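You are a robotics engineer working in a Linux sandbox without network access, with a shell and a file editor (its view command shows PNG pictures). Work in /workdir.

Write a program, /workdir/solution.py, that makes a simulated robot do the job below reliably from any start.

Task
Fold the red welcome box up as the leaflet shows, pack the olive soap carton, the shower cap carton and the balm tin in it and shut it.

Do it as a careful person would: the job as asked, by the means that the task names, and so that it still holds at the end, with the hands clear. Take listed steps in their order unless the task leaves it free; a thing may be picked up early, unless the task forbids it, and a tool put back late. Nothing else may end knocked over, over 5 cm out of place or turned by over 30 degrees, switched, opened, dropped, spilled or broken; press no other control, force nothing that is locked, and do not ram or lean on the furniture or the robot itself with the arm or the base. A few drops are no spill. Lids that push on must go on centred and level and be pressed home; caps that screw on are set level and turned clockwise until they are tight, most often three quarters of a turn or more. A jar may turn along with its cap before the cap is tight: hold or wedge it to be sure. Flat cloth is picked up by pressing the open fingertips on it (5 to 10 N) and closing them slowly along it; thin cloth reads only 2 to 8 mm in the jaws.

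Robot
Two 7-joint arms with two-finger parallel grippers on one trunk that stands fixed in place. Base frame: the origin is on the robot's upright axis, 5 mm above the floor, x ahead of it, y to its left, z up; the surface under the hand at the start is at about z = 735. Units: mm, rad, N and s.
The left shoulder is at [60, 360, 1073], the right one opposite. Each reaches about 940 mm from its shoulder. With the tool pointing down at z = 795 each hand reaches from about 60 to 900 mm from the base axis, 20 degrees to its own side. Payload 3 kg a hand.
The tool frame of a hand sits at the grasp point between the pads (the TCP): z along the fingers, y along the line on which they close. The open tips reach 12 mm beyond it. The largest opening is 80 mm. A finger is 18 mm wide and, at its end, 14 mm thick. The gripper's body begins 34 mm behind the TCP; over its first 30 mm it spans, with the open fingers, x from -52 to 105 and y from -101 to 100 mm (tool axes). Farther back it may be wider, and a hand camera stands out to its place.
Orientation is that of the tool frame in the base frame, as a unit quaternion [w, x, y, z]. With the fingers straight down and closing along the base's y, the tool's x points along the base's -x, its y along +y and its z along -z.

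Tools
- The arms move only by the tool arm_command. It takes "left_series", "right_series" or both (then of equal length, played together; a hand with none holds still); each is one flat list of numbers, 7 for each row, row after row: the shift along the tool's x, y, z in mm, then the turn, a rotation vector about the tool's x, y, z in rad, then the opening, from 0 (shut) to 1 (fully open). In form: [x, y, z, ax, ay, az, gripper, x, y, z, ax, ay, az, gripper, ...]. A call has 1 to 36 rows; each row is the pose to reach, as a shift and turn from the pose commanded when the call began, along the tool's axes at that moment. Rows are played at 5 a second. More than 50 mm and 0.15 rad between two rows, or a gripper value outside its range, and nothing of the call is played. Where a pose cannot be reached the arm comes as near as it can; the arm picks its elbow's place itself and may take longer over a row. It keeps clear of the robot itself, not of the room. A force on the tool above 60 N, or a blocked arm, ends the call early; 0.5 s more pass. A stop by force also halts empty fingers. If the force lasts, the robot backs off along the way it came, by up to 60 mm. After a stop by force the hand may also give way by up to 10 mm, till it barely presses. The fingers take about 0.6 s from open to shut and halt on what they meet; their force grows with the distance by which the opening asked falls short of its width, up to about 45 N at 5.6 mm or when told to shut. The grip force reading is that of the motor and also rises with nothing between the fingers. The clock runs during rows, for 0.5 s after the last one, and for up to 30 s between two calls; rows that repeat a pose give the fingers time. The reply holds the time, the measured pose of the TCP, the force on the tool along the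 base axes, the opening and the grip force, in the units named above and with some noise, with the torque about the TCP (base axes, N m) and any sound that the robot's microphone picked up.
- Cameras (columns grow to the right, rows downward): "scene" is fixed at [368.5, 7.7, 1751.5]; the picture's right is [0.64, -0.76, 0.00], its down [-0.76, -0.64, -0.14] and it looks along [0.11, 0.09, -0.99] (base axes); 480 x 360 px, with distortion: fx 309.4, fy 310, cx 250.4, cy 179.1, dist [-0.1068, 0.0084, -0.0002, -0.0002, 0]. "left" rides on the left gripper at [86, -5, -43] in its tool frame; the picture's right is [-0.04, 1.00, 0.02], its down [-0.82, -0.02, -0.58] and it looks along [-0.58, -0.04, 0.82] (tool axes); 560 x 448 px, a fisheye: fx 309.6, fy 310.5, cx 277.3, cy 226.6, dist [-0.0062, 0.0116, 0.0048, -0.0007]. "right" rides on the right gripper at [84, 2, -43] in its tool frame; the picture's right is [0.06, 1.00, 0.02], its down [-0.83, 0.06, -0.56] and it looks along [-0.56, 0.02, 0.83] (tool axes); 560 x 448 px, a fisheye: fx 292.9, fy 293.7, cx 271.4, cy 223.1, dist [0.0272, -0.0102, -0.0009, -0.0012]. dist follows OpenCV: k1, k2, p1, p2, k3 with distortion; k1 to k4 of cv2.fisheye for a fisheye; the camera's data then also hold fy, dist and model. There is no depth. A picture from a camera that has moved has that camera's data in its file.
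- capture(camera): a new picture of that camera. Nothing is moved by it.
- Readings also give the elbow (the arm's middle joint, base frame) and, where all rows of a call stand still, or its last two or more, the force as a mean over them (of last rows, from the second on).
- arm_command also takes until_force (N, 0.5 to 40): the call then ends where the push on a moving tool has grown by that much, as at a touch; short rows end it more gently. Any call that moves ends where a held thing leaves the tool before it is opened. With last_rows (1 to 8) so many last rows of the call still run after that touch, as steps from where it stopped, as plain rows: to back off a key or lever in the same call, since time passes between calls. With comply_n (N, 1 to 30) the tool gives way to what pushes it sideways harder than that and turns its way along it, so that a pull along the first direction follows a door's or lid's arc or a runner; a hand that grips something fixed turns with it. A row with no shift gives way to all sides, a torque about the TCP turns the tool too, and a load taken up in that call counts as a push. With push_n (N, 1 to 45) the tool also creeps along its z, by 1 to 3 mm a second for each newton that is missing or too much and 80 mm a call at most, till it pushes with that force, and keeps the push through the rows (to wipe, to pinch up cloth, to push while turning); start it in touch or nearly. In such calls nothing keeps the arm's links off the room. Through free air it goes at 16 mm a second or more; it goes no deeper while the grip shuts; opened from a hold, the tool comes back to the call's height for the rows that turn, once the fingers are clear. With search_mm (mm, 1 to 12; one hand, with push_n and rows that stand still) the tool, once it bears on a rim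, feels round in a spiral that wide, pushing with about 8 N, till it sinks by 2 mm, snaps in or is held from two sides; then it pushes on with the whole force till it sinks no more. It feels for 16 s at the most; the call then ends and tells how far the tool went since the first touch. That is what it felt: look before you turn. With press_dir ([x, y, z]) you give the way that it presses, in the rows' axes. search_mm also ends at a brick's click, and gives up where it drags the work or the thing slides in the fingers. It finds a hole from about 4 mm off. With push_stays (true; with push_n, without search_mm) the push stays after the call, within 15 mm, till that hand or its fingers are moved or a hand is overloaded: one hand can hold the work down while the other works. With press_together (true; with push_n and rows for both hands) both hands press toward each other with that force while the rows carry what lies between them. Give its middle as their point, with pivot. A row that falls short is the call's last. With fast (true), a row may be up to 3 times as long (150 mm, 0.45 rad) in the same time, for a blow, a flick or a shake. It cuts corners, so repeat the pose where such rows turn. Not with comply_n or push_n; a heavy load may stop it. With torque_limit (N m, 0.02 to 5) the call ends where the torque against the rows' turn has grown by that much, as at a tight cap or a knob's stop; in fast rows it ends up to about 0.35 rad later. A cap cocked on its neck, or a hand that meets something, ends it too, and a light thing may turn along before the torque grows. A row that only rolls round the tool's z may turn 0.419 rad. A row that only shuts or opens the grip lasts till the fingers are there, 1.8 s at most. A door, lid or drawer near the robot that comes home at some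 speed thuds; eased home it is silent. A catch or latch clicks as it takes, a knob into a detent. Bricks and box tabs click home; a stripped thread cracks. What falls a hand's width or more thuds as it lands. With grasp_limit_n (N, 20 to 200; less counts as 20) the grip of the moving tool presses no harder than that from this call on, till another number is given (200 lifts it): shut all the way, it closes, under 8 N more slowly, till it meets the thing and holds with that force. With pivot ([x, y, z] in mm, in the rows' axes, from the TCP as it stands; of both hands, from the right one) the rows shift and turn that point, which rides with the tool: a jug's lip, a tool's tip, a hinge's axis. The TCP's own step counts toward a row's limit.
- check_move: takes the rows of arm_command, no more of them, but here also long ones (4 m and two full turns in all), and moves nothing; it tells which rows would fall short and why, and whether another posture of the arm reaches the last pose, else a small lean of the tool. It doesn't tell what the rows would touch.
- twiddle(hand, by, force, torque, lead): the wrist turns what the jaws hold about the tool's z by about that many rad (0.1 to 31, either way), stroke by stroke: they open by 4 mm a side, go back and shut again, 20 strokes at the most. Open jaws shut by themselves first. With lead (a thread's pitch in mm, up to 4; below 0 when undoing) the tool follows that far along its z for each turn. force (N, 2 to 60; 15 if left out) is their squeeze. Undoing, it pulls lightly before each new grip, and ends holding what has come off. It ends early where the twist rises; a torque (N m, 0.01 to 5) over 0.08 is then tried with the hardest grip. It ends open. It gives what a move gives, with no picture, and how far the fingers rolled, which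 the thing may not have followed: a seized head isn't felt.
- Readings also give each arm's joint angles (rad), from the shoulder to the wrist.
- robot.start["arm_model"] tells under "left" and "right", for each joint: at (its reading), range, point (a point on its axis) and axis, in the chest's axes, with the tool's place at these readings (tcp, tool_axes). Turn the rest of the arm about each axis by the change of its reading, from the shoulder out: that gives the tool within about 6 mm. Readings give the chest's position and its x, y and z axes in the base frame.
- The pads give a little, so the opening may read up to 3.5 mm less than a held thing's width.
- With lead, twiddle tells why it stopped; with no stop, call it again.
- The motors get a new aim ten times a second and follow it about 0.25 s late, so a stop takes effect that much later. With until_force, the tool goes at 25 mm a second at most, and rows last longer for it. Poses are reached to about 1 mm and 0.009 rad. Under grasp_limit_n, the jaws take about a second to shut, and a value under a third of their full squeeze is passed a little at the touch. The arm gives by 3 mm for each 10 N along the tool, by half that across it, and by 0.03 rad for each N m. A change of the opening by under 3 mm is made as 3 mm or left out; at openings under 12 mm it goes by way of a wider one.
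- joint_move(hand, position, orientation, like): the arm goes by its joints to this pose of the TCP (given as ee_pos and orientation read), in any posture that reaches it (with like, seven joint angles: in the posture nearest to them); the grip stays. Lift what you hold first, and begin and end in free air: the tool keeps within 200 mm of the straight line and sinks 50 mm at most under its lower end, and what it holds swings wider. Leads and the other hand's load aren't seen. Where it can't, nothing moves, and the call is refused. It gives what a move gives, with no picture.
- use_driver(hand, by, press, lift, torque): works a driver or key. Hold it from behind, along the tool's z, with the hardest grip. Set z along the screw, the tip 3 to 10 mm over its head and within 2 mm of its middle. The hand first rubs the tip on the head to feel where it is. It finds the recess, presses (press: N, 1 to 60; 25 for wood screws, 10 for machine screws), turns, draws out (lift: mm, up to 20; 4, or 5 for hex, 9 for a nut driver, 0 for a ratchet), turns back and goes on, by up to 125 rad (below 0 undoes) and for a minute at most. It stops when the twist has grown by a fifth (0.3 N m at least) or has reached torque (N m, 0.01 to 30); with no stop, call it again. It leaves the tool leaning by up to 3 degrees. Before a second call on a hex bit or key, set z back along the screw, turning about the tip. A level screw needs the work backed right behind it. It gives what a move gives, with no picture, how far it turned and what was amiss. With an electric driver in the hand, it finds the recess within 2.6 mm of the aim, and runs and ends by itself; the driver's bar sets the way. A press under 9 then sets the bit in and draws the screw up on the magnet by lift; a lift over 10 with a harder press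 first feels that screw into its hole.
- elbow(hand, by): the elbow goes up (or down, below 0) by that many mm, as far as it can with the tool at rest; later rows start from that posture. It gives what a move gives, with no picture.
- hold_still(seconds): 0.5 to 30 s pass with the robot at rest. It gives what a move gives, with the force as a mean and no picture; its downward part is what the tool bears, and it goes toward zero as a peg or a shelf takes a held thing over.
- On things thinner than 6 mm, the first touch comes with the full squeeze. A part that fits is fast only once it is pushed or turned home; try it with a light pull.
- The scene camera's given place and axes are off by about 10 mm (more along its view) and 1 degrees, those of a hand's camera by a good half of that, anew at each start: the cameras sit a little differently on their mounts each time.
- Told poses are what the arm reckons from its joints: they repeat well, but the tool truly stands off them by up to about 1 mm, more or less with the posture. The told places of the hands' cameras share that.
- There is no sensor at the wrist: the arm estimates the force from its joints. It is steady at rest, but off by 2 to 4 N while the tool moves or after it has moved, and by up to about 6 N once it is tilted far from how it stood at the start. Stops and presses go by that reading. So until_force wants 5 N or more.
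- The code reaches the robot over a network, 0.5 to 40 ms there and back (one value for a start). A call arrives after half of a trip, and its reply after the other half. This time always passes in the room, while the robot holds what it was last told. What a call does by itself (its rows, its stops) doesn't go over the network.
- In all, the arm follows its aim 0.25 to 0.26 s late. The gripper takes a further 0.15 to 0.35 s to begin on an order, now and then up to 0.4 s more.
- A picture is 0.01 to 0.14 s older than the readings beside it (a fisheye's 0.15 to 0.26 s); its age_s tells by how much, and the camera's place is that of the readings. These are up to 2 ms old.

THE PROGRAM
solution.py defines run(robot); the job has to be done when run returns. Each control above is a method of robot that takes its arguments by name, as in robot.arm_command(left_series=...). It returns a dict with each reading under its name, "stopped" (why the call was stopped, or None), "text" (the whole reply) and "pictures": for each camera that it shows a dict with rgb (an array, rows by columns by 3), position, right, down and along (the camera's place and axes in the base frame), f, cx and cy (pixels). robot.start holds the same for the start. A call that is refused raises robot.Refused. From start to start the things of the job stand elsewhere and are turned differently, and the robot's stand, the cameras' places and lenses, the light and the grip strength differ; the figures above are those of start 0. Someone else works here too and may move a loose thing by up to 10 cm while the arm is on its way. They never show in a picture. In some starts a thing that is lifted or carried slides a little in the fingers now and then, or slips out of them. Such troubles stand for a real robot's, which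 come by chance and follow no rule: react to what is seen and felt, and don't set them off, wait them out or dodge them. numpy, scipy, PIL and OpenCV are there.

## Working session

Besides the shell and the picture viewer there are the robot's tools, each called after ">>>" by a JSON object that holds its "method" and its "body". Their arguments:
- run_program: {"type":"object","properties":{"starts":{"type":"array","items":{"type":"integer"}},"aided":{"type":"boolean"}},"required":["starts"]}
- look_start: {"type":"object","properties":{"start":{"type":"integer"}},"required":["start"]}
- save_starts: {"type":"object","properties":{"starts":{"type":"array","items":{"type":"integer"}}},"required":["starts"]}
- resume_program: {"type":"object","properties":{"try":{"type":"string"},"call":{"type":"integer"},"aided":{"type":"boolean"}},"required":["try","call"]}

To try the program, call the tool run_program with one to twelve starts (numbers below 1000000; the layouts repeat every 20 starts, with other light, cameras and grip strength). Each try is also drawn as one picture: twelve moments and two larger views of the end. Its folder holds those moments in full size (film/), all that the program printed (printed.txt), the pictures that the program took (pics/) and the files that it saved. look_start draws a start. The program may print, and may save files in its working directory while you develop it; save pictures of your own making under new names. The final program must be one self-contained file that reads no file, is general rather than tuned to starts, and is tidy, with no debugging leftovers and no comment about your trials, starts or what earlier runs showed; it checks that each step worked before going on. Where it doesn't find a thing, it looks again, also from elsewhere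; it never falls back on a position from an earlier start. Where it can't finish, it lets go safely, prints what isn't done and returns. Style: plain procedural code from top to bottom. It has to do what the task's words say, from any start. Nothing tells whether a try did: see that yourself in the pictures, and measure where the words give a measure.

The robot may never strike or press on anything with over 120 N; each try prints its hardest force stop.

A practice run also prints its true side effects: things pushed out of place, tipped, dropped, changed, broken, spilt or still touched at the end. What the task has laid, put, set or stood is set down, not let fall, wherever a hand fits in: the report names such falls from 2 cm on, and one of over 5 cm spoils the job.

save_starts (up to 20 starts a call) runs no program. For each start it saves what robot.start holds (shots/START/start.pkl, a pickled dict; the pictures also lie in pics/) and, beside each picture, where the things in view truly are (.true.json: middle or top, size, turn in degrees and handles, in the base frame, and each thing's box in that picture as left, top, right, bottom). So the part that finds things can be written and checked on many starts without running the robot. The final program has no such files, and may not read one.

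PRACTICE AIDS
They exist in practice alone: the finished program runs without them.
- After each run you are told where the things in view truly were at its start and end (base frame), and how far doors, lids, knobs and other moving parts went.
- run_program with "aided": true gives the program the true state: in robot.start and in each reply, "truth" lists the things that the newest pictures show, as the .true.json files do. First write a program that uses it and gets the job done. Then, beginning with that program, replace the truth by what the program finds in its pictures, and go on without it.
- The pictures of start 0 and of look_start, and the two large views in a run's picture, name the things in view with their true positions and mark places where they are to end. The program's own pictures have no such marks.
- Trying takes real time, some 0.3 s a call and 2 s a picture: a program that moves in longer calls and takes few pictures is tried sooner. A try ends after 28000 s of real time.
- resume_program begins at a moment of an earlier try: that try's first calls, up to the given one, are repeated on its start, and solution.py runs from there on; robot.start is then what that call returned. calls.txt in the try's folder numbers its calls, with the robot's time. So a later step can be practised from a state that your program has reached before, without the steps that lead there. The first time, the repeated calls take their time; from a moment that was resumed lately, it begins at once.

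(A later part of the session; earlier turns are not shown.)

View /workdir/tmp/a.png

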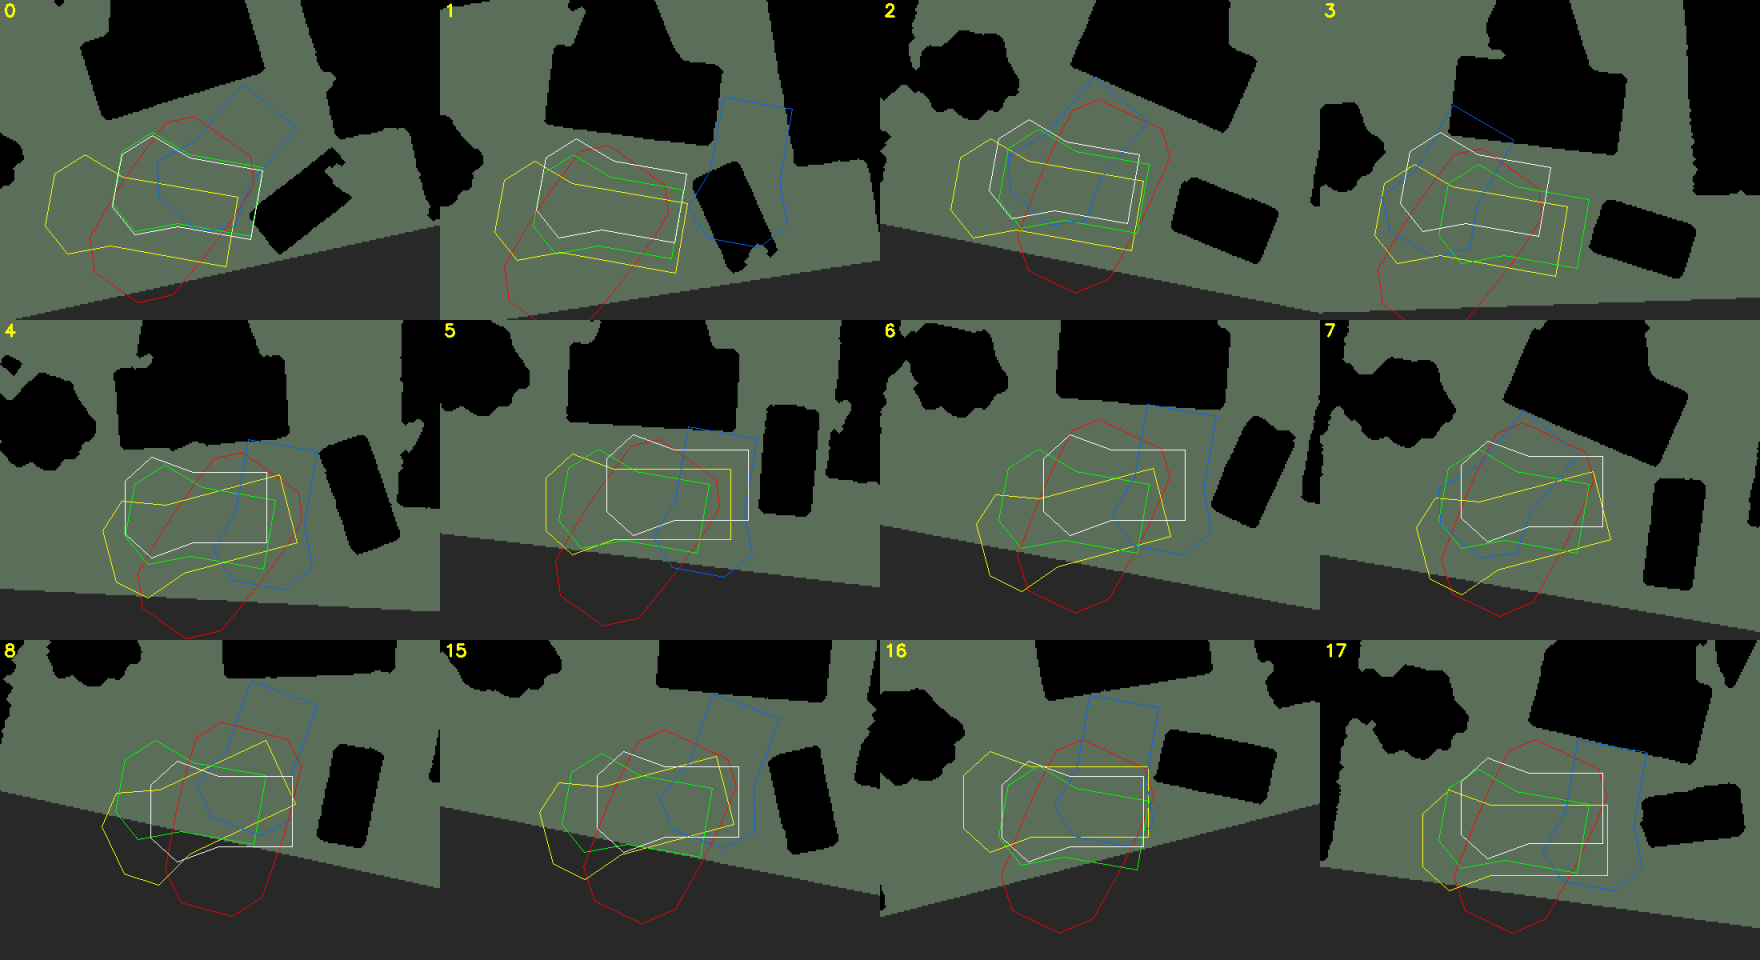

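```bash
cd /workdir && wc -l src/*.py dev/*.py && cat src/10_head.py src/20_geom.py src/30_motion.py
```

```text
    97 src/10_head.py
    79 src/20_geom.py
   158 src/30_motion.py
   264 src/40_see.py
   120 src/50_place.py
   274 src/60_fold.py
   170 src/70_pack.py
    77 src/80_shut.py
    44 src/90_run.py
    17 dev/arm.py
    10 dev/build.py
    38 dev/c1.py
    20 dev/c2.py
    15 dev/c3.py
    12 dev/c4.py
    22 dev/c5.py
    26 dev/e1.py
    35 dev/e2.py
    35 dev/e3.py
    29 dev/e4.py
    33 dev/e5.py
    34 dev/e5b.py
    30 dev/e6.py
    30 dev/e7.py
    38 dev/e8.py
    40 dev/e8b.py
    47 dev/geo.py
    10 dev/joints.py
   116 dev/lib0.py
    20 dev/m1.py
    43 dev/m2.py
    12 dev/m3.py
    22 dev/maps.py
    16 dev/p1.py
    10 dev/p2.py
    79 dev/shim.py
    39 dev/show.py
    13 dev/t1.py
    10 dev/t2.py
    25 dev/v.py
    23 dev/vis0.py
    12 dev/x1.py
  2244 total
"""Fold the red welcome box as its leaflet shows, pack the three toiletries in it and shut it.

Lengths are in mm, angles in degrees and forces in N.  The box frame has its origin on the table
under the middle of the base; u runs toward the box's right side, v toward the lid and z up.
A hand's pose is (middle of the fingertips, rotation matrix, opening).
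"""
import re

import cv2
import numpy as np
from scipy import ndimage
from scipy.optimize import least_squares
from scipy.spatial.transform import Rotation

HANDS = ("left", "right")
SIDE = {"left": 1, "right": -1}
SHOULDER = {"left": np.array([60.0, 360.0]), "right": np.array([60.0, -360.0])}
MID_HEADING = {"left": 110.0, "right": 260.0}
ELBOW_TUCKED_IN = [1.1, -0.1, -0.6, 2.3, 0.0, 0.9, 0.5]
DOWN = np.diag([1.0, -1.0, -1.0])
UP = np.array([0.0, 0.0, 1.0])
TIP = 12.0
CARD = 3.0
FLOOR = 3.5
GRIP_HEIGHT = 8.0
BITE = 4.5
CELL = 4.0
MAP_X = np.arange(100.0, 1050.0, CELL)
MAP_Y = np.arange(-500.0, 800.0, CELL)


def mirrored(outline):
    return [(-u, v) for u, v in outline[::-1]]


def symmetric(half):
    return half + mirrored(half)


def clear(points, room):
    return [(u, v, room, -np.inf) for u, v in points]


def backed(points, depth):
    return [(u, v, -np.inf, depth) for u, v in points]


SIDE_WALL = [(86.5, -63.1), (137.7, -63.1), (137.7, 63.1), (86.5, 63.1)]
FRONT_EAR = [(89.5, -123.1), (126.2, -123.1), (136.2, -103.1), (136.2, -63.1), (89.5, -63.1)]
BACK_EAR = [(89.5, 63.1), (136.2, 63.1), (136.2, 101.1), (126.2, 121.1), (89.5, 121.1)]
WING = [(82.3, 125.0), (96.3, 132.5), (106.3, 141.5), (116.3, 155.5), (126.3, 174.5), (126.3, 220.5), (82.3, 235.5)]

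# name: (parent, a point of the crease, the way from the crease into the panel, outline in the flat blank)
PANELS = {
    "base": (None, (0, 0), (0, 0), symmetric([(86.5, -66.6), (86.5, 66.6)])),
    "side+": ("base", (86.5, 0), (1, 0), SIDE_WALL),
    "side-": ("base", (-86.5, 0), (-1, 0), mirrored(SIDE_WALL)),
    "front ear+": ("side+", (0, -63.1), (0, -1), FRONT_EAR),
    "front ear-": ("side-", (0, -63.1), (0, -1), mirrored(FRONT_EAR)),
    "back ear+": ("side+", (0, 63.1), (0, 1), BACK_EAR),
    "back ear-": ("side-", (0, 63.1), (0, 1), mirrored(BACK_EAR)),
    "front wall": ("base", (0, -66.6), (0, -1), symmetric([(87.5, -117.6), (87.5, -66.6)])),
    "wall top": ("front wall", (0, -117.6), (0, -1), symmetric([(87.5, -124.4), (87.5, -117.6)])),
    "inner wall": ("wall top", (0, -124.4), (0, -1), symmetric([(81.0, -174.0), (83.7, -124.4)])),
    "back wall": ("base", (0, 66.6), (0, 1), symmetric([(87.5, 66.6), (87.5, 117.5)])),
    "lid": ("back wall", (0, 117.5), (0, 1), symmetric([(83.8, 117.5), (83.8, 240.6)])),
    "wing+": ("lid", (82.3, 0), (1, 0), WING),
    "wing-": ("lid", (-82.3, 0), (-1, 0), mirrored(WING)),
    "flap": ("lid", (0, 240.6), (0, 1), symmetric([(78.0, 240.6), (66.0, 285.5)])),
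}
MARK = {1: "+", -1: "-"}

FLAT_RIM = symmetric([(30, -176), (86, -176), (134, -123), (138, -60), (138, 0), (138, 60), (134, 121), (126, 220), (66, 286)])
LID_RIM = symmetric([(88, 20), (88, 117), (126, 220), (66, 286)])
FLAT_NEEDS = clear(FLAT_RIM, 30) + backed([(0, 55)], 55)

# job: (the box's turns, the best first; where it needs room and table; where the wrists get to)
STATIONS = {
    "walls": ((65, 55, 75, 85), FLAT_NEEDS + clear([(-175, 0), (175, 0)], 20) + clear([(250, 70), (220, -90)], 0) + backed(symmetric([(60, 25)]), 25),
              {"left": [(150, 0), (140, 75), (110, -110)], "right": [(-150, 0), (-140, -75), (-110, 110), (-94, 0)]}),
    "front": ((15, -10, 0, 25, 35, 45), clear(LID_RIM + symmetric([(88, -176), (88, -90)]) + [(-45, -270), (-20, -225)], 25) + clear([(195, 60)], 0) + backed([(0, 55), (-87, -66)], 60),
              {"left": [(86, 123), (86, -170)], "right": [(0, -228), (30, -60)]}),
    "back": ((5, -10, 15, 25, 35), clear(LID_RIM + symmetric([(88, -70)]), 25) + clear([(195, -60), (195, 150)], 0) + backed([(-40, 66), (0, 180)], 50),
             {"left": [(86, -170), (86, 280), (0, 400), (0, 136)], "right": [(-150, 80)]}),
    "wings": ((70, 60, 80, 50), clear(LID_RIM + symmetric([(88, -50), (170, 197)]), 20) + clear([(245, 267), (215, 107)], 0) + backed(symmetric([(46, 230)]), 25),
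              {"left": [(150, 197), (84, 197), (0, 350)], "right": [(-150, 197), (-84, 197)]}),
    "lid": ((10, -10, 0, 20, 30, 40), clear(LID_RIM + symmetric([(88, -70)]), 25) + clear([(-86, -180), (130, 0)], 5) + backed([(0, 0), (0, 150)], 60) + backed([(-87, -66)], 10),
            {"left": [(-28, 400), (-28, 50), (0, 350)], "right": [(55, 0), (-86, -220)]}),
}

# name: (usual size, hue as an angle in the plane of tints, its place along u in the box)
ITEMS = {"olive soap carton": ((62, 42, 20), 243, -3), "shower cap carton": ((60, 40, 18), 125, -52), "balm tin": ((44, 44, 18), 305, 49)}
WHITE_AGAINST_TABLE = np.array([0.25, 0.0])

state = {}


# ---------------------------------------------------------------- geometry

def sind(angle):
    return np.sin(np.radians(angle))


def cosd(angle):
    return np.cos(np.radians(angle))


def wrap(angle, middle=0.0):
    return (angle - middle + 180.0) % 360.0 - 180.0 + middle


def bearing(way):
    return np.degrees(np.arctan2(way[1], way[0]))


def level(heading):
    return np.array([cosd(heading), sind(heading), 0.0])


def turn(axis, angle):
    return cv2.Rodrigues(np.asarray(axis, float) * np.radians(angle))[0]


def attitude(heading, lean=(0.0, 0.0)):
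    """A hand that points down, its camera toward `heading`, its wrist leaning by `lean` along the two level axes."""
    return turn((-lean[1], lean[0], 0.0), 1.0) @ turn(UP, heading) @ DOWN


def heading_and_lean(hand, rotation):
    """The inverse of attitude(), with the heading in the range that this hand's wrist can turn through."""
    wrist = -rotation[:, 2]
    sideways = np.hypot(wrist[0], wrist[1])
    lean = wrist[:2] / max(sideways, 1e-9) * np.degrees(np.arctan2(sideways, wrist[2]))
    upright = turn((lean[1], -lean[0], 0.0), 1.0) @ rotation
    return np.array([wrap(bearing(upright[:, 0]), MID_HEADING[hand]), lean[0], lean[1]])


def to_world(point, box=None):
    box = box or state["box"]
    return np.asarray(point, float) @ turn(UP, box["yaw"]).T + [box["x"], box["y"], box["z"]]


def to_box(point):
    box = state["box"]
    return (np.asarray(point, float) - [box["x"], box["y"], box["z"]]) @ turn(UP, box["yaw"])


def pose(point, rotation, opening, spot=(0.0, 0.0, 0.0)):
    """The hand's pose that puts `spot` of the fingers (tool axes) on `point`; point and rotation in the box frame."""
    return to_world(np.asarray(point, float) - rotation @ np.asarray(spot, float)), turn(UP, state["box"]["yaw"]) @ rotation, opening


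def shifted(start, by, opening=None):
    return start[0] + by, start[1], start[2] if opening is None else opening


def panel_frames(box):
    """For each panel the rotation and shift that take it from the flat blank (mid-card at z = 0) into the world."""
    rotation = turn(UP, box["yaw"]) @ turn((-1, 0, 0), box["tipped"])
    pivot = np.array([0.0, 66.6, 0.0])
    frames = {"base": (rotation, to_world(pivot + UP * CARD / 2, box) - rotation @ pivot)}
    for name, (parent, crease, way, _) in PANELS.items():
        if parent:
            rotation, shift = frames[parent]
            folded = rotation @ turn((way[1], -way[0], 0), box[name])
            point = np.array([crease[0], crease[1], 0.0])
            frames[name] = (folded, shift + (rotation - folded) @ point)
    return frames


def panel_point(name, u, v, above=0.0):
    """Where a point of the flat blank is now, in the box frame."""
    rotation, shift = panel_frames(state["box"])[name]
    return to_box(rotation @ np.array([u, v, above]) + shift)


# ---------------------------------------------------------------- moving

def measured(hand):
    reply = state["reply"]
    w, x, y, z = reply[hand + "_orientation"]
    rotation = Rotation.from_quat([x, y, z, w]).as_matrix()
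    return np.array(reply[hand + "_ee_pos"]) + TIP * rotation[:, 2], rotation, reply[hand + "_gripper_width"]


def force_on(hand):
    return np.array(state["reply"][hand + "_contact_force"])


def send(rows, **options):
    """Play poses (per hand, equally many) as rows.  Tells how it ended: "done", "stopped" or "short".

    Card that folds away between the jaws ends a call as a lost thing would, so the rows go on after such a stop.
    """
    first = 0
    while first < len(next(iter(rows.values()))):
        series = {}
        for hand, poses in rows.items():
            tip, axes, _ = state[hand]
            numbers = []
            for point, rotation, opening in poses[first:first + 36]:
                numbers += list(axes.T @ (point - TIP * rotation[:, 2] - tip + TIP * axes[:, 2]))
                numbers += list(Rotation.from_matrix(axes.T @ rotation).as_rotvec())
                numbers.append(np.clip(opening / 80.0, 0.0, 1.0))
            series[hand + "_series"] = [float(number) for number in numbers]
        reply = state["reply"] = state["robot"].arm_command(**series, **options)
        state["clicks"] += reply["text"].count("click")
        short = [hand for hand in rows if hand + " hand out of reach" in reply["text"]]
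        for hand, poses in rows.items():
            begin, end = state[hand], poses[first:first + 36][-1]
            if hand in short or "now the measured one" in reply["text"]:
                state[hand] = measured(hand)[:2] + (end[2],)
            elif reply["stopped"]:
                state[hand] = nearest_on_path([begin] + poses[first:first + 36], measured(hand)[0])
            else:
                state[hand] = end
        if "left the tool" in (reply["stopped"] or ""):
            first += int(re.search(r"row (\d+)", reply["stopped"]).group(1))
        elif reply["stopped"] or short:
            return "stopped" if reply["stopped"] else "short"
        else:
            first += 36
    return "done"


def nearest_on_path(poses, point):
    feet = []
    for begin, end in zip(poses, poses[1:]):
        way = end[0] - begin[0]
        feet.append((begin[0] + way * np.clip((point - begin[0]) @ way / max(way @ way, 1e-9), 0, 1), end[1], end[2]))
    return min(feet, key=lambda foot: np.linalg.norm(foot[0] - point))


def follow(paths, speed=200.0, spin=38.0, wait=0, **options):
    """Lead the hands through their waypoints together, at `speed` mm/s and `spin` degrees/s at most."""
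    rows = {hand: [] for hand in paths}
    last = {hand: state[hand] for hand in paths}
    for index in range(max(len(path) for path in paths.values())):
        goal = {hand: path[min(index, len(path) - 1)] for hand, path in paths.items()}
        begin = {hand: heading_and_lean(hand, last[hand][1]) for hand in paths}
        change = {hand: heading_and_lean(hand, goal[hand][1]) - begin[hand] for hand in paths}
        seconds = max(max(np.linalg.norm(goal[hand][0] - last[hand][0]) / speed, np.linalg.norm(change[hand]) / spin) for hand in paths)
        steps = max(1, int(np.ceil(5 * seconds - 0.05)))
        for hand in paths:
            for part in np.arange(1, steps + 1) / steps:
                angles = begin[hand] + part * change[hand]
                rows[hand].append((last[hand][0] + part * (goal[hand][0] - last[hand][0]), attitude(angles[0], angles[1:]), goal[hand][2]))
        last = goal
    return send({hand: poses + poses[-1:] * wait for hand, poses in rows.items()}, **options)


def move(paths, **options):
    """Like follow(), for moves that have to get to their end."""
    outcome = follow(paths, **options)
    if outcome != "done":
        raise RuntimeError("a hand could not reach its place" if outcome == "short" else "a hand met something on its way")


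def pause(seconds):
    state["reply"] = state["robot"].hold_still(seconds=seconds)


def set_jaws(hand, opening, **options):
    follow({hand: [shifted(state[hand], 0.0, opening)]}, wait=2, **options)
    return measured(hand)[2]


def settle(hands):
    """For hands at rest in free air: bring the pose that is kept for them into line with their readings."""
    for hand in hands:
        error = measured(hand)[0] - state[hand][0]
        state[hand] = shifted(state[hand], error * (1.0 if np.linalg.norm(error) > 2.5 else 0.3))


def rise(hands, height=70.0):
    move({hand: [shifted(state[hand], (height - 5) * UP), shifted(state[hand], height * UP)] for hand in hands}, speed=150, wait=1)
    settle(hands)


def travel(goals, height):
    """Go up to `height` above the table, across, and down to the goals, the last bit slowly and by feel."""
    across, down = {}, {}
    for hand, goal in goals.items():
        top = max(state["box"]["z"] + height, goal[0][2])
        across[hand] = [shifted(state[hand], UP * max(0.0, top - state[hand][0][2])), shifted(goal, UP * (top - goal[0][2]))]
        if top > goal[0][2]:
            across[hand].append(shifted(goal, UP * min(20.0, top - goal[0][2])))
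            down[hand] = [goal]
    move(across, wait=1)
    settle(goals)
    if down:
        move(down, speed=25, until_force=15)


def feel(ways, force=6.0, speed=10.0):
    """Move hands along their ways until one of them touches.  Tells whether it did."""
    return follow({hand: [shifted(state[hand], way)] for hand, way in ways.items()}, speed=speed, until_force=force) == "stopped"


def push_down(hand, force):
    """Go down, step by step, till the hand bears on something with this force."""
    for _ in range(10):
        missing = force - force_on(hand)[2]
        if missing < 2 or follow({hand: [shifted(state[hand], -min(8.0, 1 + 0.45 * missing) * UP)]}, speed=20, wait=1) != "done":
            break


def set_posture(hand, like):
    """With the hand staying where it is, bring the arm into the posture nearest to these joint angles."""
    tip, rotation, _ = state[hand]
    try:
        state["reply"] = state["robot"].joint_move(hand=hand, position=(tip - TIP * rotation[:, 2]).tolist(), like=like,
                                                   orientation=np.roll(Rotation.from_matrix(rotation).as_quat(), 1).tolist())
        state[hand] = measured(hand)
    except state["robot"].Refused:
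        print("The", hand, "arm keeps its posture.")


def park(hands):
    """Take hands up to their own sides, and untwist an arm whose joints have wandered toward their ends."""
    travel({hand: (np.array([470.0, 100 + 260 * SIDE[hand], state["box"]["z"] + 270]), attitude(180), 80) for hand in hands}, 270)
    for hand in hands:
        if np.abs(state["reply"][hand + "_joint angles"])[[0, 2, 4]].max() > 1.0:
            set_posture(hand, [0.2 - 0.2 * SIDE[hand], -0.1, 0.0, 2.3, 0.0, 0.9, 0.0])


def hold_down(hand, force, by=np.zeros(3)):
    """Press on what the fingertips touch, shifting them by `by`, and keep pressing."""
    for _ in range(2):
        down = [float(number) for number in state[hand][1].T @ -UP]
        follow({hand: [shifted(state[hand], by)]}, speed=10.0, wait=5, push_n=force, push_stays=True, press_dir=down)
        by = 0.17 * force_on(hand) * [1, 1, 0]
```

```bash
cd /workdir && cat src/40_see.py src/50_place.py
```

```text
# ---------------------------------------------------------------- seeing the box

def as_view(hand, picture):
    return dict(picture, hand=hand, rgb=picture["rgb"].astype(np.float32),
                axes=np.stack([picture["right"], picture["down"], picture["along"]], axis=1))


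def snap(hands):
    pause(0.5)
    return [as_view(hand, state["robot"].capture(camera=hand)["pictures"][hand]) for hand in hands]


def eye(view, trims=None):
    """The camera's place and axes, corrected by what was learnt about its mount."""
    trim = (trims or state["trims"])[view["hand"]]
    return view["position"] + view["axes"] @ trim[:3], view["axes"] @ turn(trim[3:], 1.0)


def project(view, points, trims=None):
    place, axes = eye(view, trims)
    local = (points - place) @ axes
    radius = np.hypot(local[..., 0], local[..., 1]) + 1e-9
    angle = np.arctan2(radius, local[..., 2])
    square = np.minimum(angle, 1.2) ** 2
    k = view["dist"]
    scale = angle * (1 + square * (k[0] + square * (k[1] + square * (k[2] + square * k[3])))) / radius
    return np.stack([view["f"] * local[..., 0] * scale + view["cx"], view["fy"] * local[..., 1] * scale + view["cy"]], axis=-1)


def in_picture(view, pixels):
    height, width = view["rgb"].shape[:2]
    column, row = pixels[..., 0], pixels[..., 1]
    lit = np.hypot(column - view["cx"], row - view["cy"]) < 0.52 * width
    return lit & (column > 2) & (column < width - 3) & (row > 2) & (row < height - 3)


def colours_at(view, pixels):
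    pixels = pixels.astype(np.float32)
    return cv2.remap(view["rgb"], pixels[..., 0], pixels[..., 1], cv2.INTER_LINEAR)


def redness(colours):
    return (colours[..., 0] - colours[..., 1]) / (colours[..., 0] + colours[..., 1] + 12.0)


def tint_of(colours):
    """Red and blue against green, which light and shade hardly change."""
    logs = np.log(colours + 6.0)
    return logs[..., ::2] - logs[..., 1:2]


def from_above(view, height, xs=MAP_X, ys=MAP_Y):
    """The picture laid out on a level plane, and which cells of the plane it covers."""
    pixels = project(view, np.stack(np.meshgrid(xs, ys, [height], indexing="ij"), axis=-1)[:, :, 0])
    return colours_at(view, pixels), in_picture(view, pixels)


def flat_blank(x, y, z, yaw):
    return dict({name: 0.0 for name in PANELS if name != "base"}, x=x, y=y, z=z, yaw=yaw, tipped=0.0)


def footprint(box):
    cells = np.zeros((MAP_X.size, MAP_Y.size), np.uint8)
    for name, (rotation, shift) in panel_frames(box).items():
        corners = np.array(PANELS[name][3]) @ rotation[:, :2].T + shift
        cv2.fillConvexPoly(cells, np.round((corners[:, 1::-1] - [MAP_Y[0], MAP_X[0]]) / CELL).astype(np.int32), 1)
    return cells


def find_blank(views, height):
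    """The flat blank's rough place, by matching its outline with what is red on the table; None if it isn't there."""
    votes = np.zeros((MAP_X.size, MAP_Y.size), np.float32)
    for view in views:
        colours, seen = from_above(view, height)
        votes += seen * np.where(redness(colours) > 0.33, 1.5, -1.0)
    votes = np.pad(np.clip(votes, -1, 1), 80)
    best = (0.0, None)
    for yaw in range(-180, 180, 4):
        shape = footprint(flat_blank(MAP_X[80], MAP_Y[80], height, yaw))[:161, :161].astype(np.float32)
        scores = cv2.matchTemplate(votes, 2 * shape - cv2.dilate(shape, np.ones((9, 9))), cv2.TM_CCORR) / shape.sum()
        row, column = np.unravel_index(scores.argmax(), scores.shape)
        if scores.max() > best[0]:
            best = (scores.max(), flat_blank(MAP_X[row], MAP_Y[column], height, yaw))
    return best[1] if best[0] > 0.8 else None


def bare_table(view):
    """The cells in which this view shows the table's top, whose tint it learns from the cells around the blank."""
    colours, seen = from_above(view, state["box"]["z"])
    colours = cv2.GaussianBlur(colours, (0, 0), 0.8)
    tint, light = tint_of(colours), colours[..., 1]
    away = ndimage.distance_transform_edt(1 - footprint(state["box"])) * CELL
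    ring = seen & (away > 12) & (away < 60) & (redness(colours) < 0.15)
    if ring.sum() < 400:
        return np.zeros_like(seen)
    ring &= tint[..., 0] < np.percentile(tint[ring][:, 0], 20) + 0.08
    usual = state["table tint"][view["hand"]] = np.median(tint[ring], axis=0)
    alike = seen & np.all(np.abs(tint - usual) < [0.1, 0.3], axis=-1) & (light > 0.2 * np.median(light[ring]))
    return ndimage.binary_opening(alike, iterations=2)


def map_table(views):
    """Note the table's near edge and, for each cell, the distance to the nearest thing other than the blank."""
    box = state["box"]
    blank = ndimage.binary_dilation(footprint(box), iterations=3)
    parts, _ = ndimage.label(np.any([bare_table(view) for view in views], axis=0) | blank)
    free = parts == np.median(parts[blank])
    cells = np.stack(np.meshgrid(MAP_X, MAP_Y, indexing="ij"), axis=-1)
    rim = cells[free & ~np.roll(free, 1, axis=0) & ~blank & (np.abs(cells[..., 1] - box["y"]) < 450)]
    lines = [(level(skew)[:2], offset) for skew in np.arange(-25, 25, 0.5) for offset in level(skew) @ to_world((0, 40, 0)) - np.arange(40, 350, 2)]
    state["edge"] = max(lines, key=lambda line: np.sum(np.abs(rim @ line[0] - line[1]) < 4))
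    free = ~ndimage.binary_opening(~free & (on_table(cells) > 15), iterations=2)
    state["room"] = (ndimage.distance_transform_edt(free) - ndimage.distance_transform_edt(~free)) * CELL


def room_at(points):
    cells = (np.asarray(points)[..., :2] - [MAP_X[0], MAP_Y[0]]) / CELL
    return ndimage.map_coordinates(state["room"], np.moveaxis(cells, -1, 0), order=1, mode="nearest")


def on_table(points):
    """How far points lie behind the table's near edge."""
    return np.asarray(points)[..., :2] @ state["edge"][0] - state["edge"][1]


def rim_samples():
    """Points along both rims of every panel: panel numbers, points and directions, in the flat blank."""
    samples = []
    for number, (_, _, _, outline) in enumerate(PANELS.values()):
        for start, end in zip(np.array(outline), np.roll(outline, -1, axis=0)):
            length = np.linalg.norm(end - start)
            way = (end - start) / length
            for along in np.linspace(4, length - 4, int(length / 6)):
                samples += [(number, *(start + along * way), face, *way, 0.0) for face in (-CARD / 2, CARD / 2)]
    samples = np.array(samples)
    return samples[:, 0].astype(int), samples[:, 1:4], samples[:, 4:]


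def placed(box, numbers, points):
    frames = list(panel_frames(box).values())
    rotations, shifts = np.array([frame[0] for frame in frames]), np.array([frame[1] for frame in frames])
    return np.einsum("nij,nj->ni", rotations[numbers], points) + shifts[numbers]


def first_hits(box, place, targets):
    """For rays from `place` through `targets`: the number of the panel met first (-1 for none) and where (1 at the target)."""
    nearest = np.full(len(targets), np.inf)
    numbers = np.full(len(targets), -1)
    for number, (name, (rotation, shift)) in enumerate(panel_frames(box).items()):
        corners = np.array(PANELS[name][3])
        edges = np.roll(corners, -1, axis=0) - corners
        normals = np.vstack([np.stack([edges[:, 1], -edges[:, 0], 0 * edges[:, 0]], axis=1), UP, -UP])
        limits = np.append(np.sum(normals[:-2, :2] * corners, axis=1), [CARD / 2, CARD / 2])
        slopes = (targets - place) @ rotation @ normals.T + 1e-12
        crossings = (limits - normals @ rotation.T @ (place - shift)) / slopes
        enters = np.where(slopes < 0, crossings, 0.0).max(axis=1)
        hit = (enters < np.where(slopes > 0, crossings, np.inf).min(axis=1)) & (enters < nearest)
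        nearest[hit], numbers[hit] = enters[hit], number
    return numbers, nearest


def outline_matches(view, box, span):
    """Pair the rim points that stand against the background with the red border within `span` pixels of them."""
    numbers, points, ways = rim_samples()
    place = eye(view)[0]
    spots = placed(box, numbers, points)
    ahead = placed(box, numbers, points + ways)
    across = np.cross(ahead - spots, spots - place)
    across /= np.linalg.norm(across, axis=1, keepdims=True)
    covered = {step: first_hits(box, place, spots + step * across)[0] >= 0 for step in (-5.0, -2.5, -0.2, 0.2, 2.5, 5.0)}
    outward = sum(way * (covered[-0.2 * way] & covered[-2.5 * way] & ~covered[0.2 * way] & ~covered[2.5 * way] & ~covered[5.0 * way]) for way in (1, -1))
    pixels = project(view, spots)
    normals = (project(view, ahead) - pixels)[:, ::-1] * [1, -1]
    normals *= np.sign(np.sum(normals * (project(view, spots + across * outward[:, None]) - pixels), axis=1, keepdims=True))
    keep = (outward != 0) & in_picture(view, pixels)
    if not keep.any():
        return numbers[:0], points[:0], pixels[:0], normals[:0], numbers[:0]
    numbers, points, pixels, normals = numbers[keep], points[keep], pixels[keep], normals[keep]
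    normals /= np.linalg.norm(normals, axis=1, keepdims=True)

    steps = np.arange(-span - 3, span + 3.1, 0.5)
    tracks = pixels[:, None] + steps[:, None] * normals[:, None]
    colours = colours_at(view, tracks)
    red, seen = redness(colours), in_picture(view, tracks)
    fall = (red[:, :-12] + red[:, 4:-8] - red[:, 8:-4] - red[:, 12:]) / 2
    fall *= (red[:, 2:-10] > 0.3) & (red[:, 12:] < 0.25) & seen[:, 12:] & seen[:, :-12]
    best = np.argmax(fall * (1 - 0.4 * np.abs(steps[6:-6]) / span), axis=1)
    rows = np.arange(len(best))
    excess = (colours[..., 0] - colours[..., 1])[rows[:, None], best[:, None] + np.arange(13)]
    inside, outside = excess[:, :3].mean(axis=1, keepdims=True), excess[:, -2:].mean(axis=1, keepdims=True)
    share = np.clip((excess - outside) / np.maximum(inside - outside, 1.0), 0, 1)
    found = pixels + (steps[best] - 0.25 + 0.5 * share.sum(axis=1))[:, None] * normals
    good = fall[rows, best] > 0.2
    return numbers[good], points[good], found[good], normals[good], numbers


def fit_box(views, box, spreads, spans=(14, 7, 3, 3), trim=False):
    """Fit the box's outline to the views.  `spreads` names what may change and how sure it was before.

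    With `trim` the cameras' mounts are fitted too.  Gives the box and the share of its outline that was found in place.
    """
    names = list(spreads)
    prior = np.array([box[name] for name in names] + [0.0] * 12 * trim)
    spread = np.array(list(spreads.values()) + [6.0, 6.0, 6.0, 0.6, 0.6, 0.6] * 2 * trim)
    values = np.concatenate([prior[:len(names)]] + [state["trims"][hand] for hand in HANDS if trim])

    def unpack(values):
        return dict(box, **dict(zip(names, values))), dict(zip(HANDS, values[-12:].reshape(2, 6))) if trim else state["trims"]

    def misses(values):
        trial, trims = unpack(values)
        return np.concatenate([np.sum((project(view, placed(trial, numbers, points), trims) - found) * normals, axis=1)
                               for view, (numbers, points, found, normals, _) in zip(views, matches)])

    for span in spans:
        matches = [outline_matches(view, unpack(values)[0], span) for view in views]
        for _ in range(3):
            miss = misses(values)
            slopes = np.stack([misses(values + 0.01 * unit) - miss for unit in np.eye(len(values))], axis=1) / 0.01
            weights = 0.5 / (1 + (miss / (0.25 * span)) ** 2)
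            values = values - np.linalg.solve(slopes.T @ (slopes * weights[:, None]) + np.diag(spread ** -2.0),
                                              slopes.T @ (weights * miss) + (values - prior) / spread ** 2)
        state["trims"] = unpack(values)[1]
    return unpack(values)[0], np.sum(np.abs(misses(values)) < 1.5) / max(1, sum(len(match[4]) for match in matches))


def search_box(views, box, ranges):
    """Try place, turn and the angles in `ranges`, one after the other, for the best cover of what is red in the views.

    Gives the box and the share of its silhouette that is wrong.
    """
    outlines = [np.array(panel[3]) for panel in PANELS.values()]
    outlines = [np.concatenate([corners + part * (np.roll(corners, -1, axis=0) - corners) for part in (0, 0.25, 0.5, 0.75)], axis=1).reshape(-1, 2) for corners in outlines]
    numbers = np.concatenate([np.full(len(outline), number) for number, outline in enumerate(outlines)])
    points = np.pad(np.concatenate(outlines), ((0, 0), (0, 1)))
    votes = []
    for view in views:
        red = redness(cv2.blur(view["rgb"], (3, 3))[::2, ::2])
        votes.append(np.select([red > 0.28, red < -0.01], [1.0, -1.0], -0.2))

    def silhouettes(trial):
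        spots = placed(trial, numbers, points)
        masks = [np.zeros(vote.shape, np.uint8) for vote in votes]
        for view, mask in zip(views, masks):
            eighths = np.round(4 * project(view, spots)).astype(np.int32)
            for number in range(len(PANELS)):
                cv2.fillPoly(mask, [eighths[numbers == number]], 1, shift=3)
        return masks

    def score(trial):
        change = sum(abs(trial[name] - box[name]) for name in ranges)
        return sum(vote[mask > 0].sum() for vote, mask in zip(votes, silhouettes(trial))) - 0.7 * change

    limits = {name: (box[name] - reach, box[name] + reach) for name, reach in (("x", 130), ("y", 130), ("yaw", 60))}
    best = box
    for width in (1.0, 1.0, 0.5, 0.3, 0.2, 0.1, 0.1, 1.0, 0.1, 0.05, 0.05, 0.03):
        for name, (low, high) in dict(limits, **ranges).items():
            values = np.linspace(max(low, best[name] - width * (high - low)), min(high, best[name] + width * (high - low)), 17)
            best = max([best] + [dict(best, **{name: value}) for value in values], key=score)
    masks = silhouettes(best)
    wrong = sum(np.sum((vote < -0.5) & (mask > 0)) + np.sum((vote > 0) & (cv2.dilate(mask, np.ones((31, 31))) > mask)) for vote, mask in zip(votes, masks))
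    return best, wrong / max(1, sum(int(mask.sum()) for mask in masks))


# ---------------------------------------------------------------- finding the blank and turning it to the hands

def within_reach(hand, point, reach=740.0):
    way = np.append(point[:2] - SHOULDER[hand], 0.0)
    return point + way * (np.clip(np.linalg.norm(way), 300.0, reach) / np.linalg.norm(way) - 1)


def survey():
    """Find the blank, fit the cameras' mounts to it and map the table."""
    table = 735.0
    for x, y in ((460, 240), (560, 330), (420, 60)):
        move({"left": [(np.array([x, y, table + 340]), attitude(180, (20, 0)), 80)],
              "right": [(np.array([400, -200, table + 320]), attitude(200), 80)]})
        views = snap(HANDS)
        box = find_blank(views, table)
        if box:
            break
    else:
        raise RuntimeError("the flat box was not found")
    middle = to_world((0, 40, 290), box)
    for left, right, lean in ((120, 290, 0), (60, 200, 0), (90, 245, 30)):
        move({"left": [(within_reach("left", middle + (150 - 4 * lean) * level(left)), attitude(left, -lean * level(left)), 80)],
              "right": [(within_reach("right", middle + (190 + 6 * lean) * level(right)), attitude(right), 80)]})
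        views += snap(HANDS[::-1])
    state["box"], share = fit_box(views, box, {"x": 30, "y": 30, "z": 15, "yaw": 8}, (20, 10, 5, 3, 3), trim=True)
    note('survey', share, state["box"], state["trims"])
    map_table(views)
    return share > 0.6


def crowding(places, yaw, needs):
    """For places (x, y) of the box: how far each (u, v, room, depth) of `needs` lacks room from other things and depth on the table."""
    needs = np.asarray(needs, float)
    points = np.asarray(places)[..., None, :] + needs[:, :2] @ turn(UP, yaw)[:2, :2].T
    return np.maximum(0.0, np.concatenate([needs[:, 2] - room_at(points), needs[:, 3] - on_table(points)], axis=-1))


def best_place(job):
    """The place for a job where the box and the hands have room and the wrists are in easy reach."""
    yaws, needs, wrists = STATIONS[job]
    places = np.mgrid[350:950:8.0, -100:500:8.0].reshape(2, -1).T
    options = []
    for yaw in yaws:
        costs = np.sum(crowding(places, yaw, needs) ** 2, axis=1) + 2 * abs(yaw - yaws[0])
        for hand in HANDS:
            for wrist in wrists[hand]:
                reach = np.linalg.norm(places + turn(UP, yaw)[:2, :2] @ wrist - SHOULDER[hand], axis=1)
                costs += ((reach - 590) / 45) ** 4
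        options.append((costs.min(), *places[costs.argmin()], yaw))
    note('place', job, min(options))
    _, x, y, yaw = min(options)
    return {"x": x, "y": y, "yaw": wrap(yaw, state["box"]["yaw"])}


def sliding_way(goal):
    """Places of the blank from where it lies to the goal, clear of the other things."""
    box = state["box"]
    count = int(abs(goal["yaw"] - box["yaw"]) / 8 + np.hypot(goal["x"] - box["x"], goal["y"] - box["y"]) / 40) + 4
    straight = np.linspace([box["x"], box["y"], box["yaw"]], [goal["x"], goal["y"], goal["yaw"]], count)

    def places(bends):
        return [dict(box, x=x, y=y, yaw=yaw) for x, y, yaw in straight + np.pad(bends.reshape(-1, 2), ((1, 1), (0, 1)))]

    def costs(bends):
        steps = np.diff(np.pad(bends.reshape(-1, 2), ((1, 1), (0, 0))), axis=0)
        return np.concatenate([0.5 * steps.ravel()] + [crowding((place["x"], place["y"]), place["yaw"], FLAT_NEEDS) for place in places(bends)[1:-1]])

    return places(least_squares(costs, np.ones(2 * count - 4), x_scale=10.0, diff_step=0.01, max_nfev=30).x)


def slide_blank(way):
    """Press a fingertip of each hand on the flat blank and slide it along the way."""
    across = level(100 - (way[-1]["yaw"] - way[0]["yaw"]) / 2 - state["box"]["yaw"])
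    grips = {}
    for hand in HANDS:
        lean = 8 * level(100) if hand == "left" else 16 * level(240)
        rotation = attitude(100 if hand == "left" else 240, lean)
        grips[hand] = (to_world(SIDE[hand] * 105 * across + UP * (CARD + 14)), rotation, 0)
    travel(grips, 150)
    for hand in HANDS:
        if not feel({hand: -30 * UP}):
            raise RuntimeError("the blank was not felt")
    spots = {hand: to_box(state[hand][0]) - 3.0 * UP for hand in HANDS}
    note('touch', spots)
    move({hand: [shifted(state[hand], -3.0 * UP)] for hand in HANDS}, speed=8)
    move({hand: [(to_world(spots[hand], place), grips[hand][1], 0) for place in way[1:]] for hand in HANDS}, speed=50)
    state["box"] = way[-1]
    rise(HANDS)


def look(ranges, v=50.0):
    """Look at the box from both hands' sides and fit its place and the angles named in `ranges`."""
    box = state["box"]
    height = max(170.0, placed(box, *rim_samples()[:2])[:, 2].max() - box["z"] + 70)
    heading = np.clip(wrap(box["yaw"] + 10, 60), 45, 85)
    headings = {"left": heading, "right": heading + 170}
    travel({hand: (within_reach(hand, to_world((0, v, height)) + 150 * level(headings[hand])), attitude(headings[hand]), 80) for hand in HANDS}, height)
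    views = snap(HANDS)
    rough, wrong = search_box(views, box, ranges)
    spreads = dict({"x": 20, "y": 20, "yaw": 8}, **{name: 8 for name in ranges})
    fits = [fit_box(views, guess, spreads) for guess in (box, rough)]
    state["box"], share = fits[0] if fits[0][1] > fits[1][1] - 0.03 else fits[1]
    seen(views, box, ranges, rough, wrong, fits)
    return share


def lay_out():
    """Slide the flat blank to where both hands can work on its sides."""
    goal = best_place("walls")
    for _ in range(6):
        box = state["box"]
        angle = abs(goal["yaw"] - box["yaw"])
        if angle < 7 and np.hypot(goal["x"] - box["x"], goal["y"] - box["y"]) < 15:
            return True
        way = sliding_way(goal)
        slide_blank(way[:len(way) // 2 + 1] if angle > 75 else way)
        look({})
    return False
```

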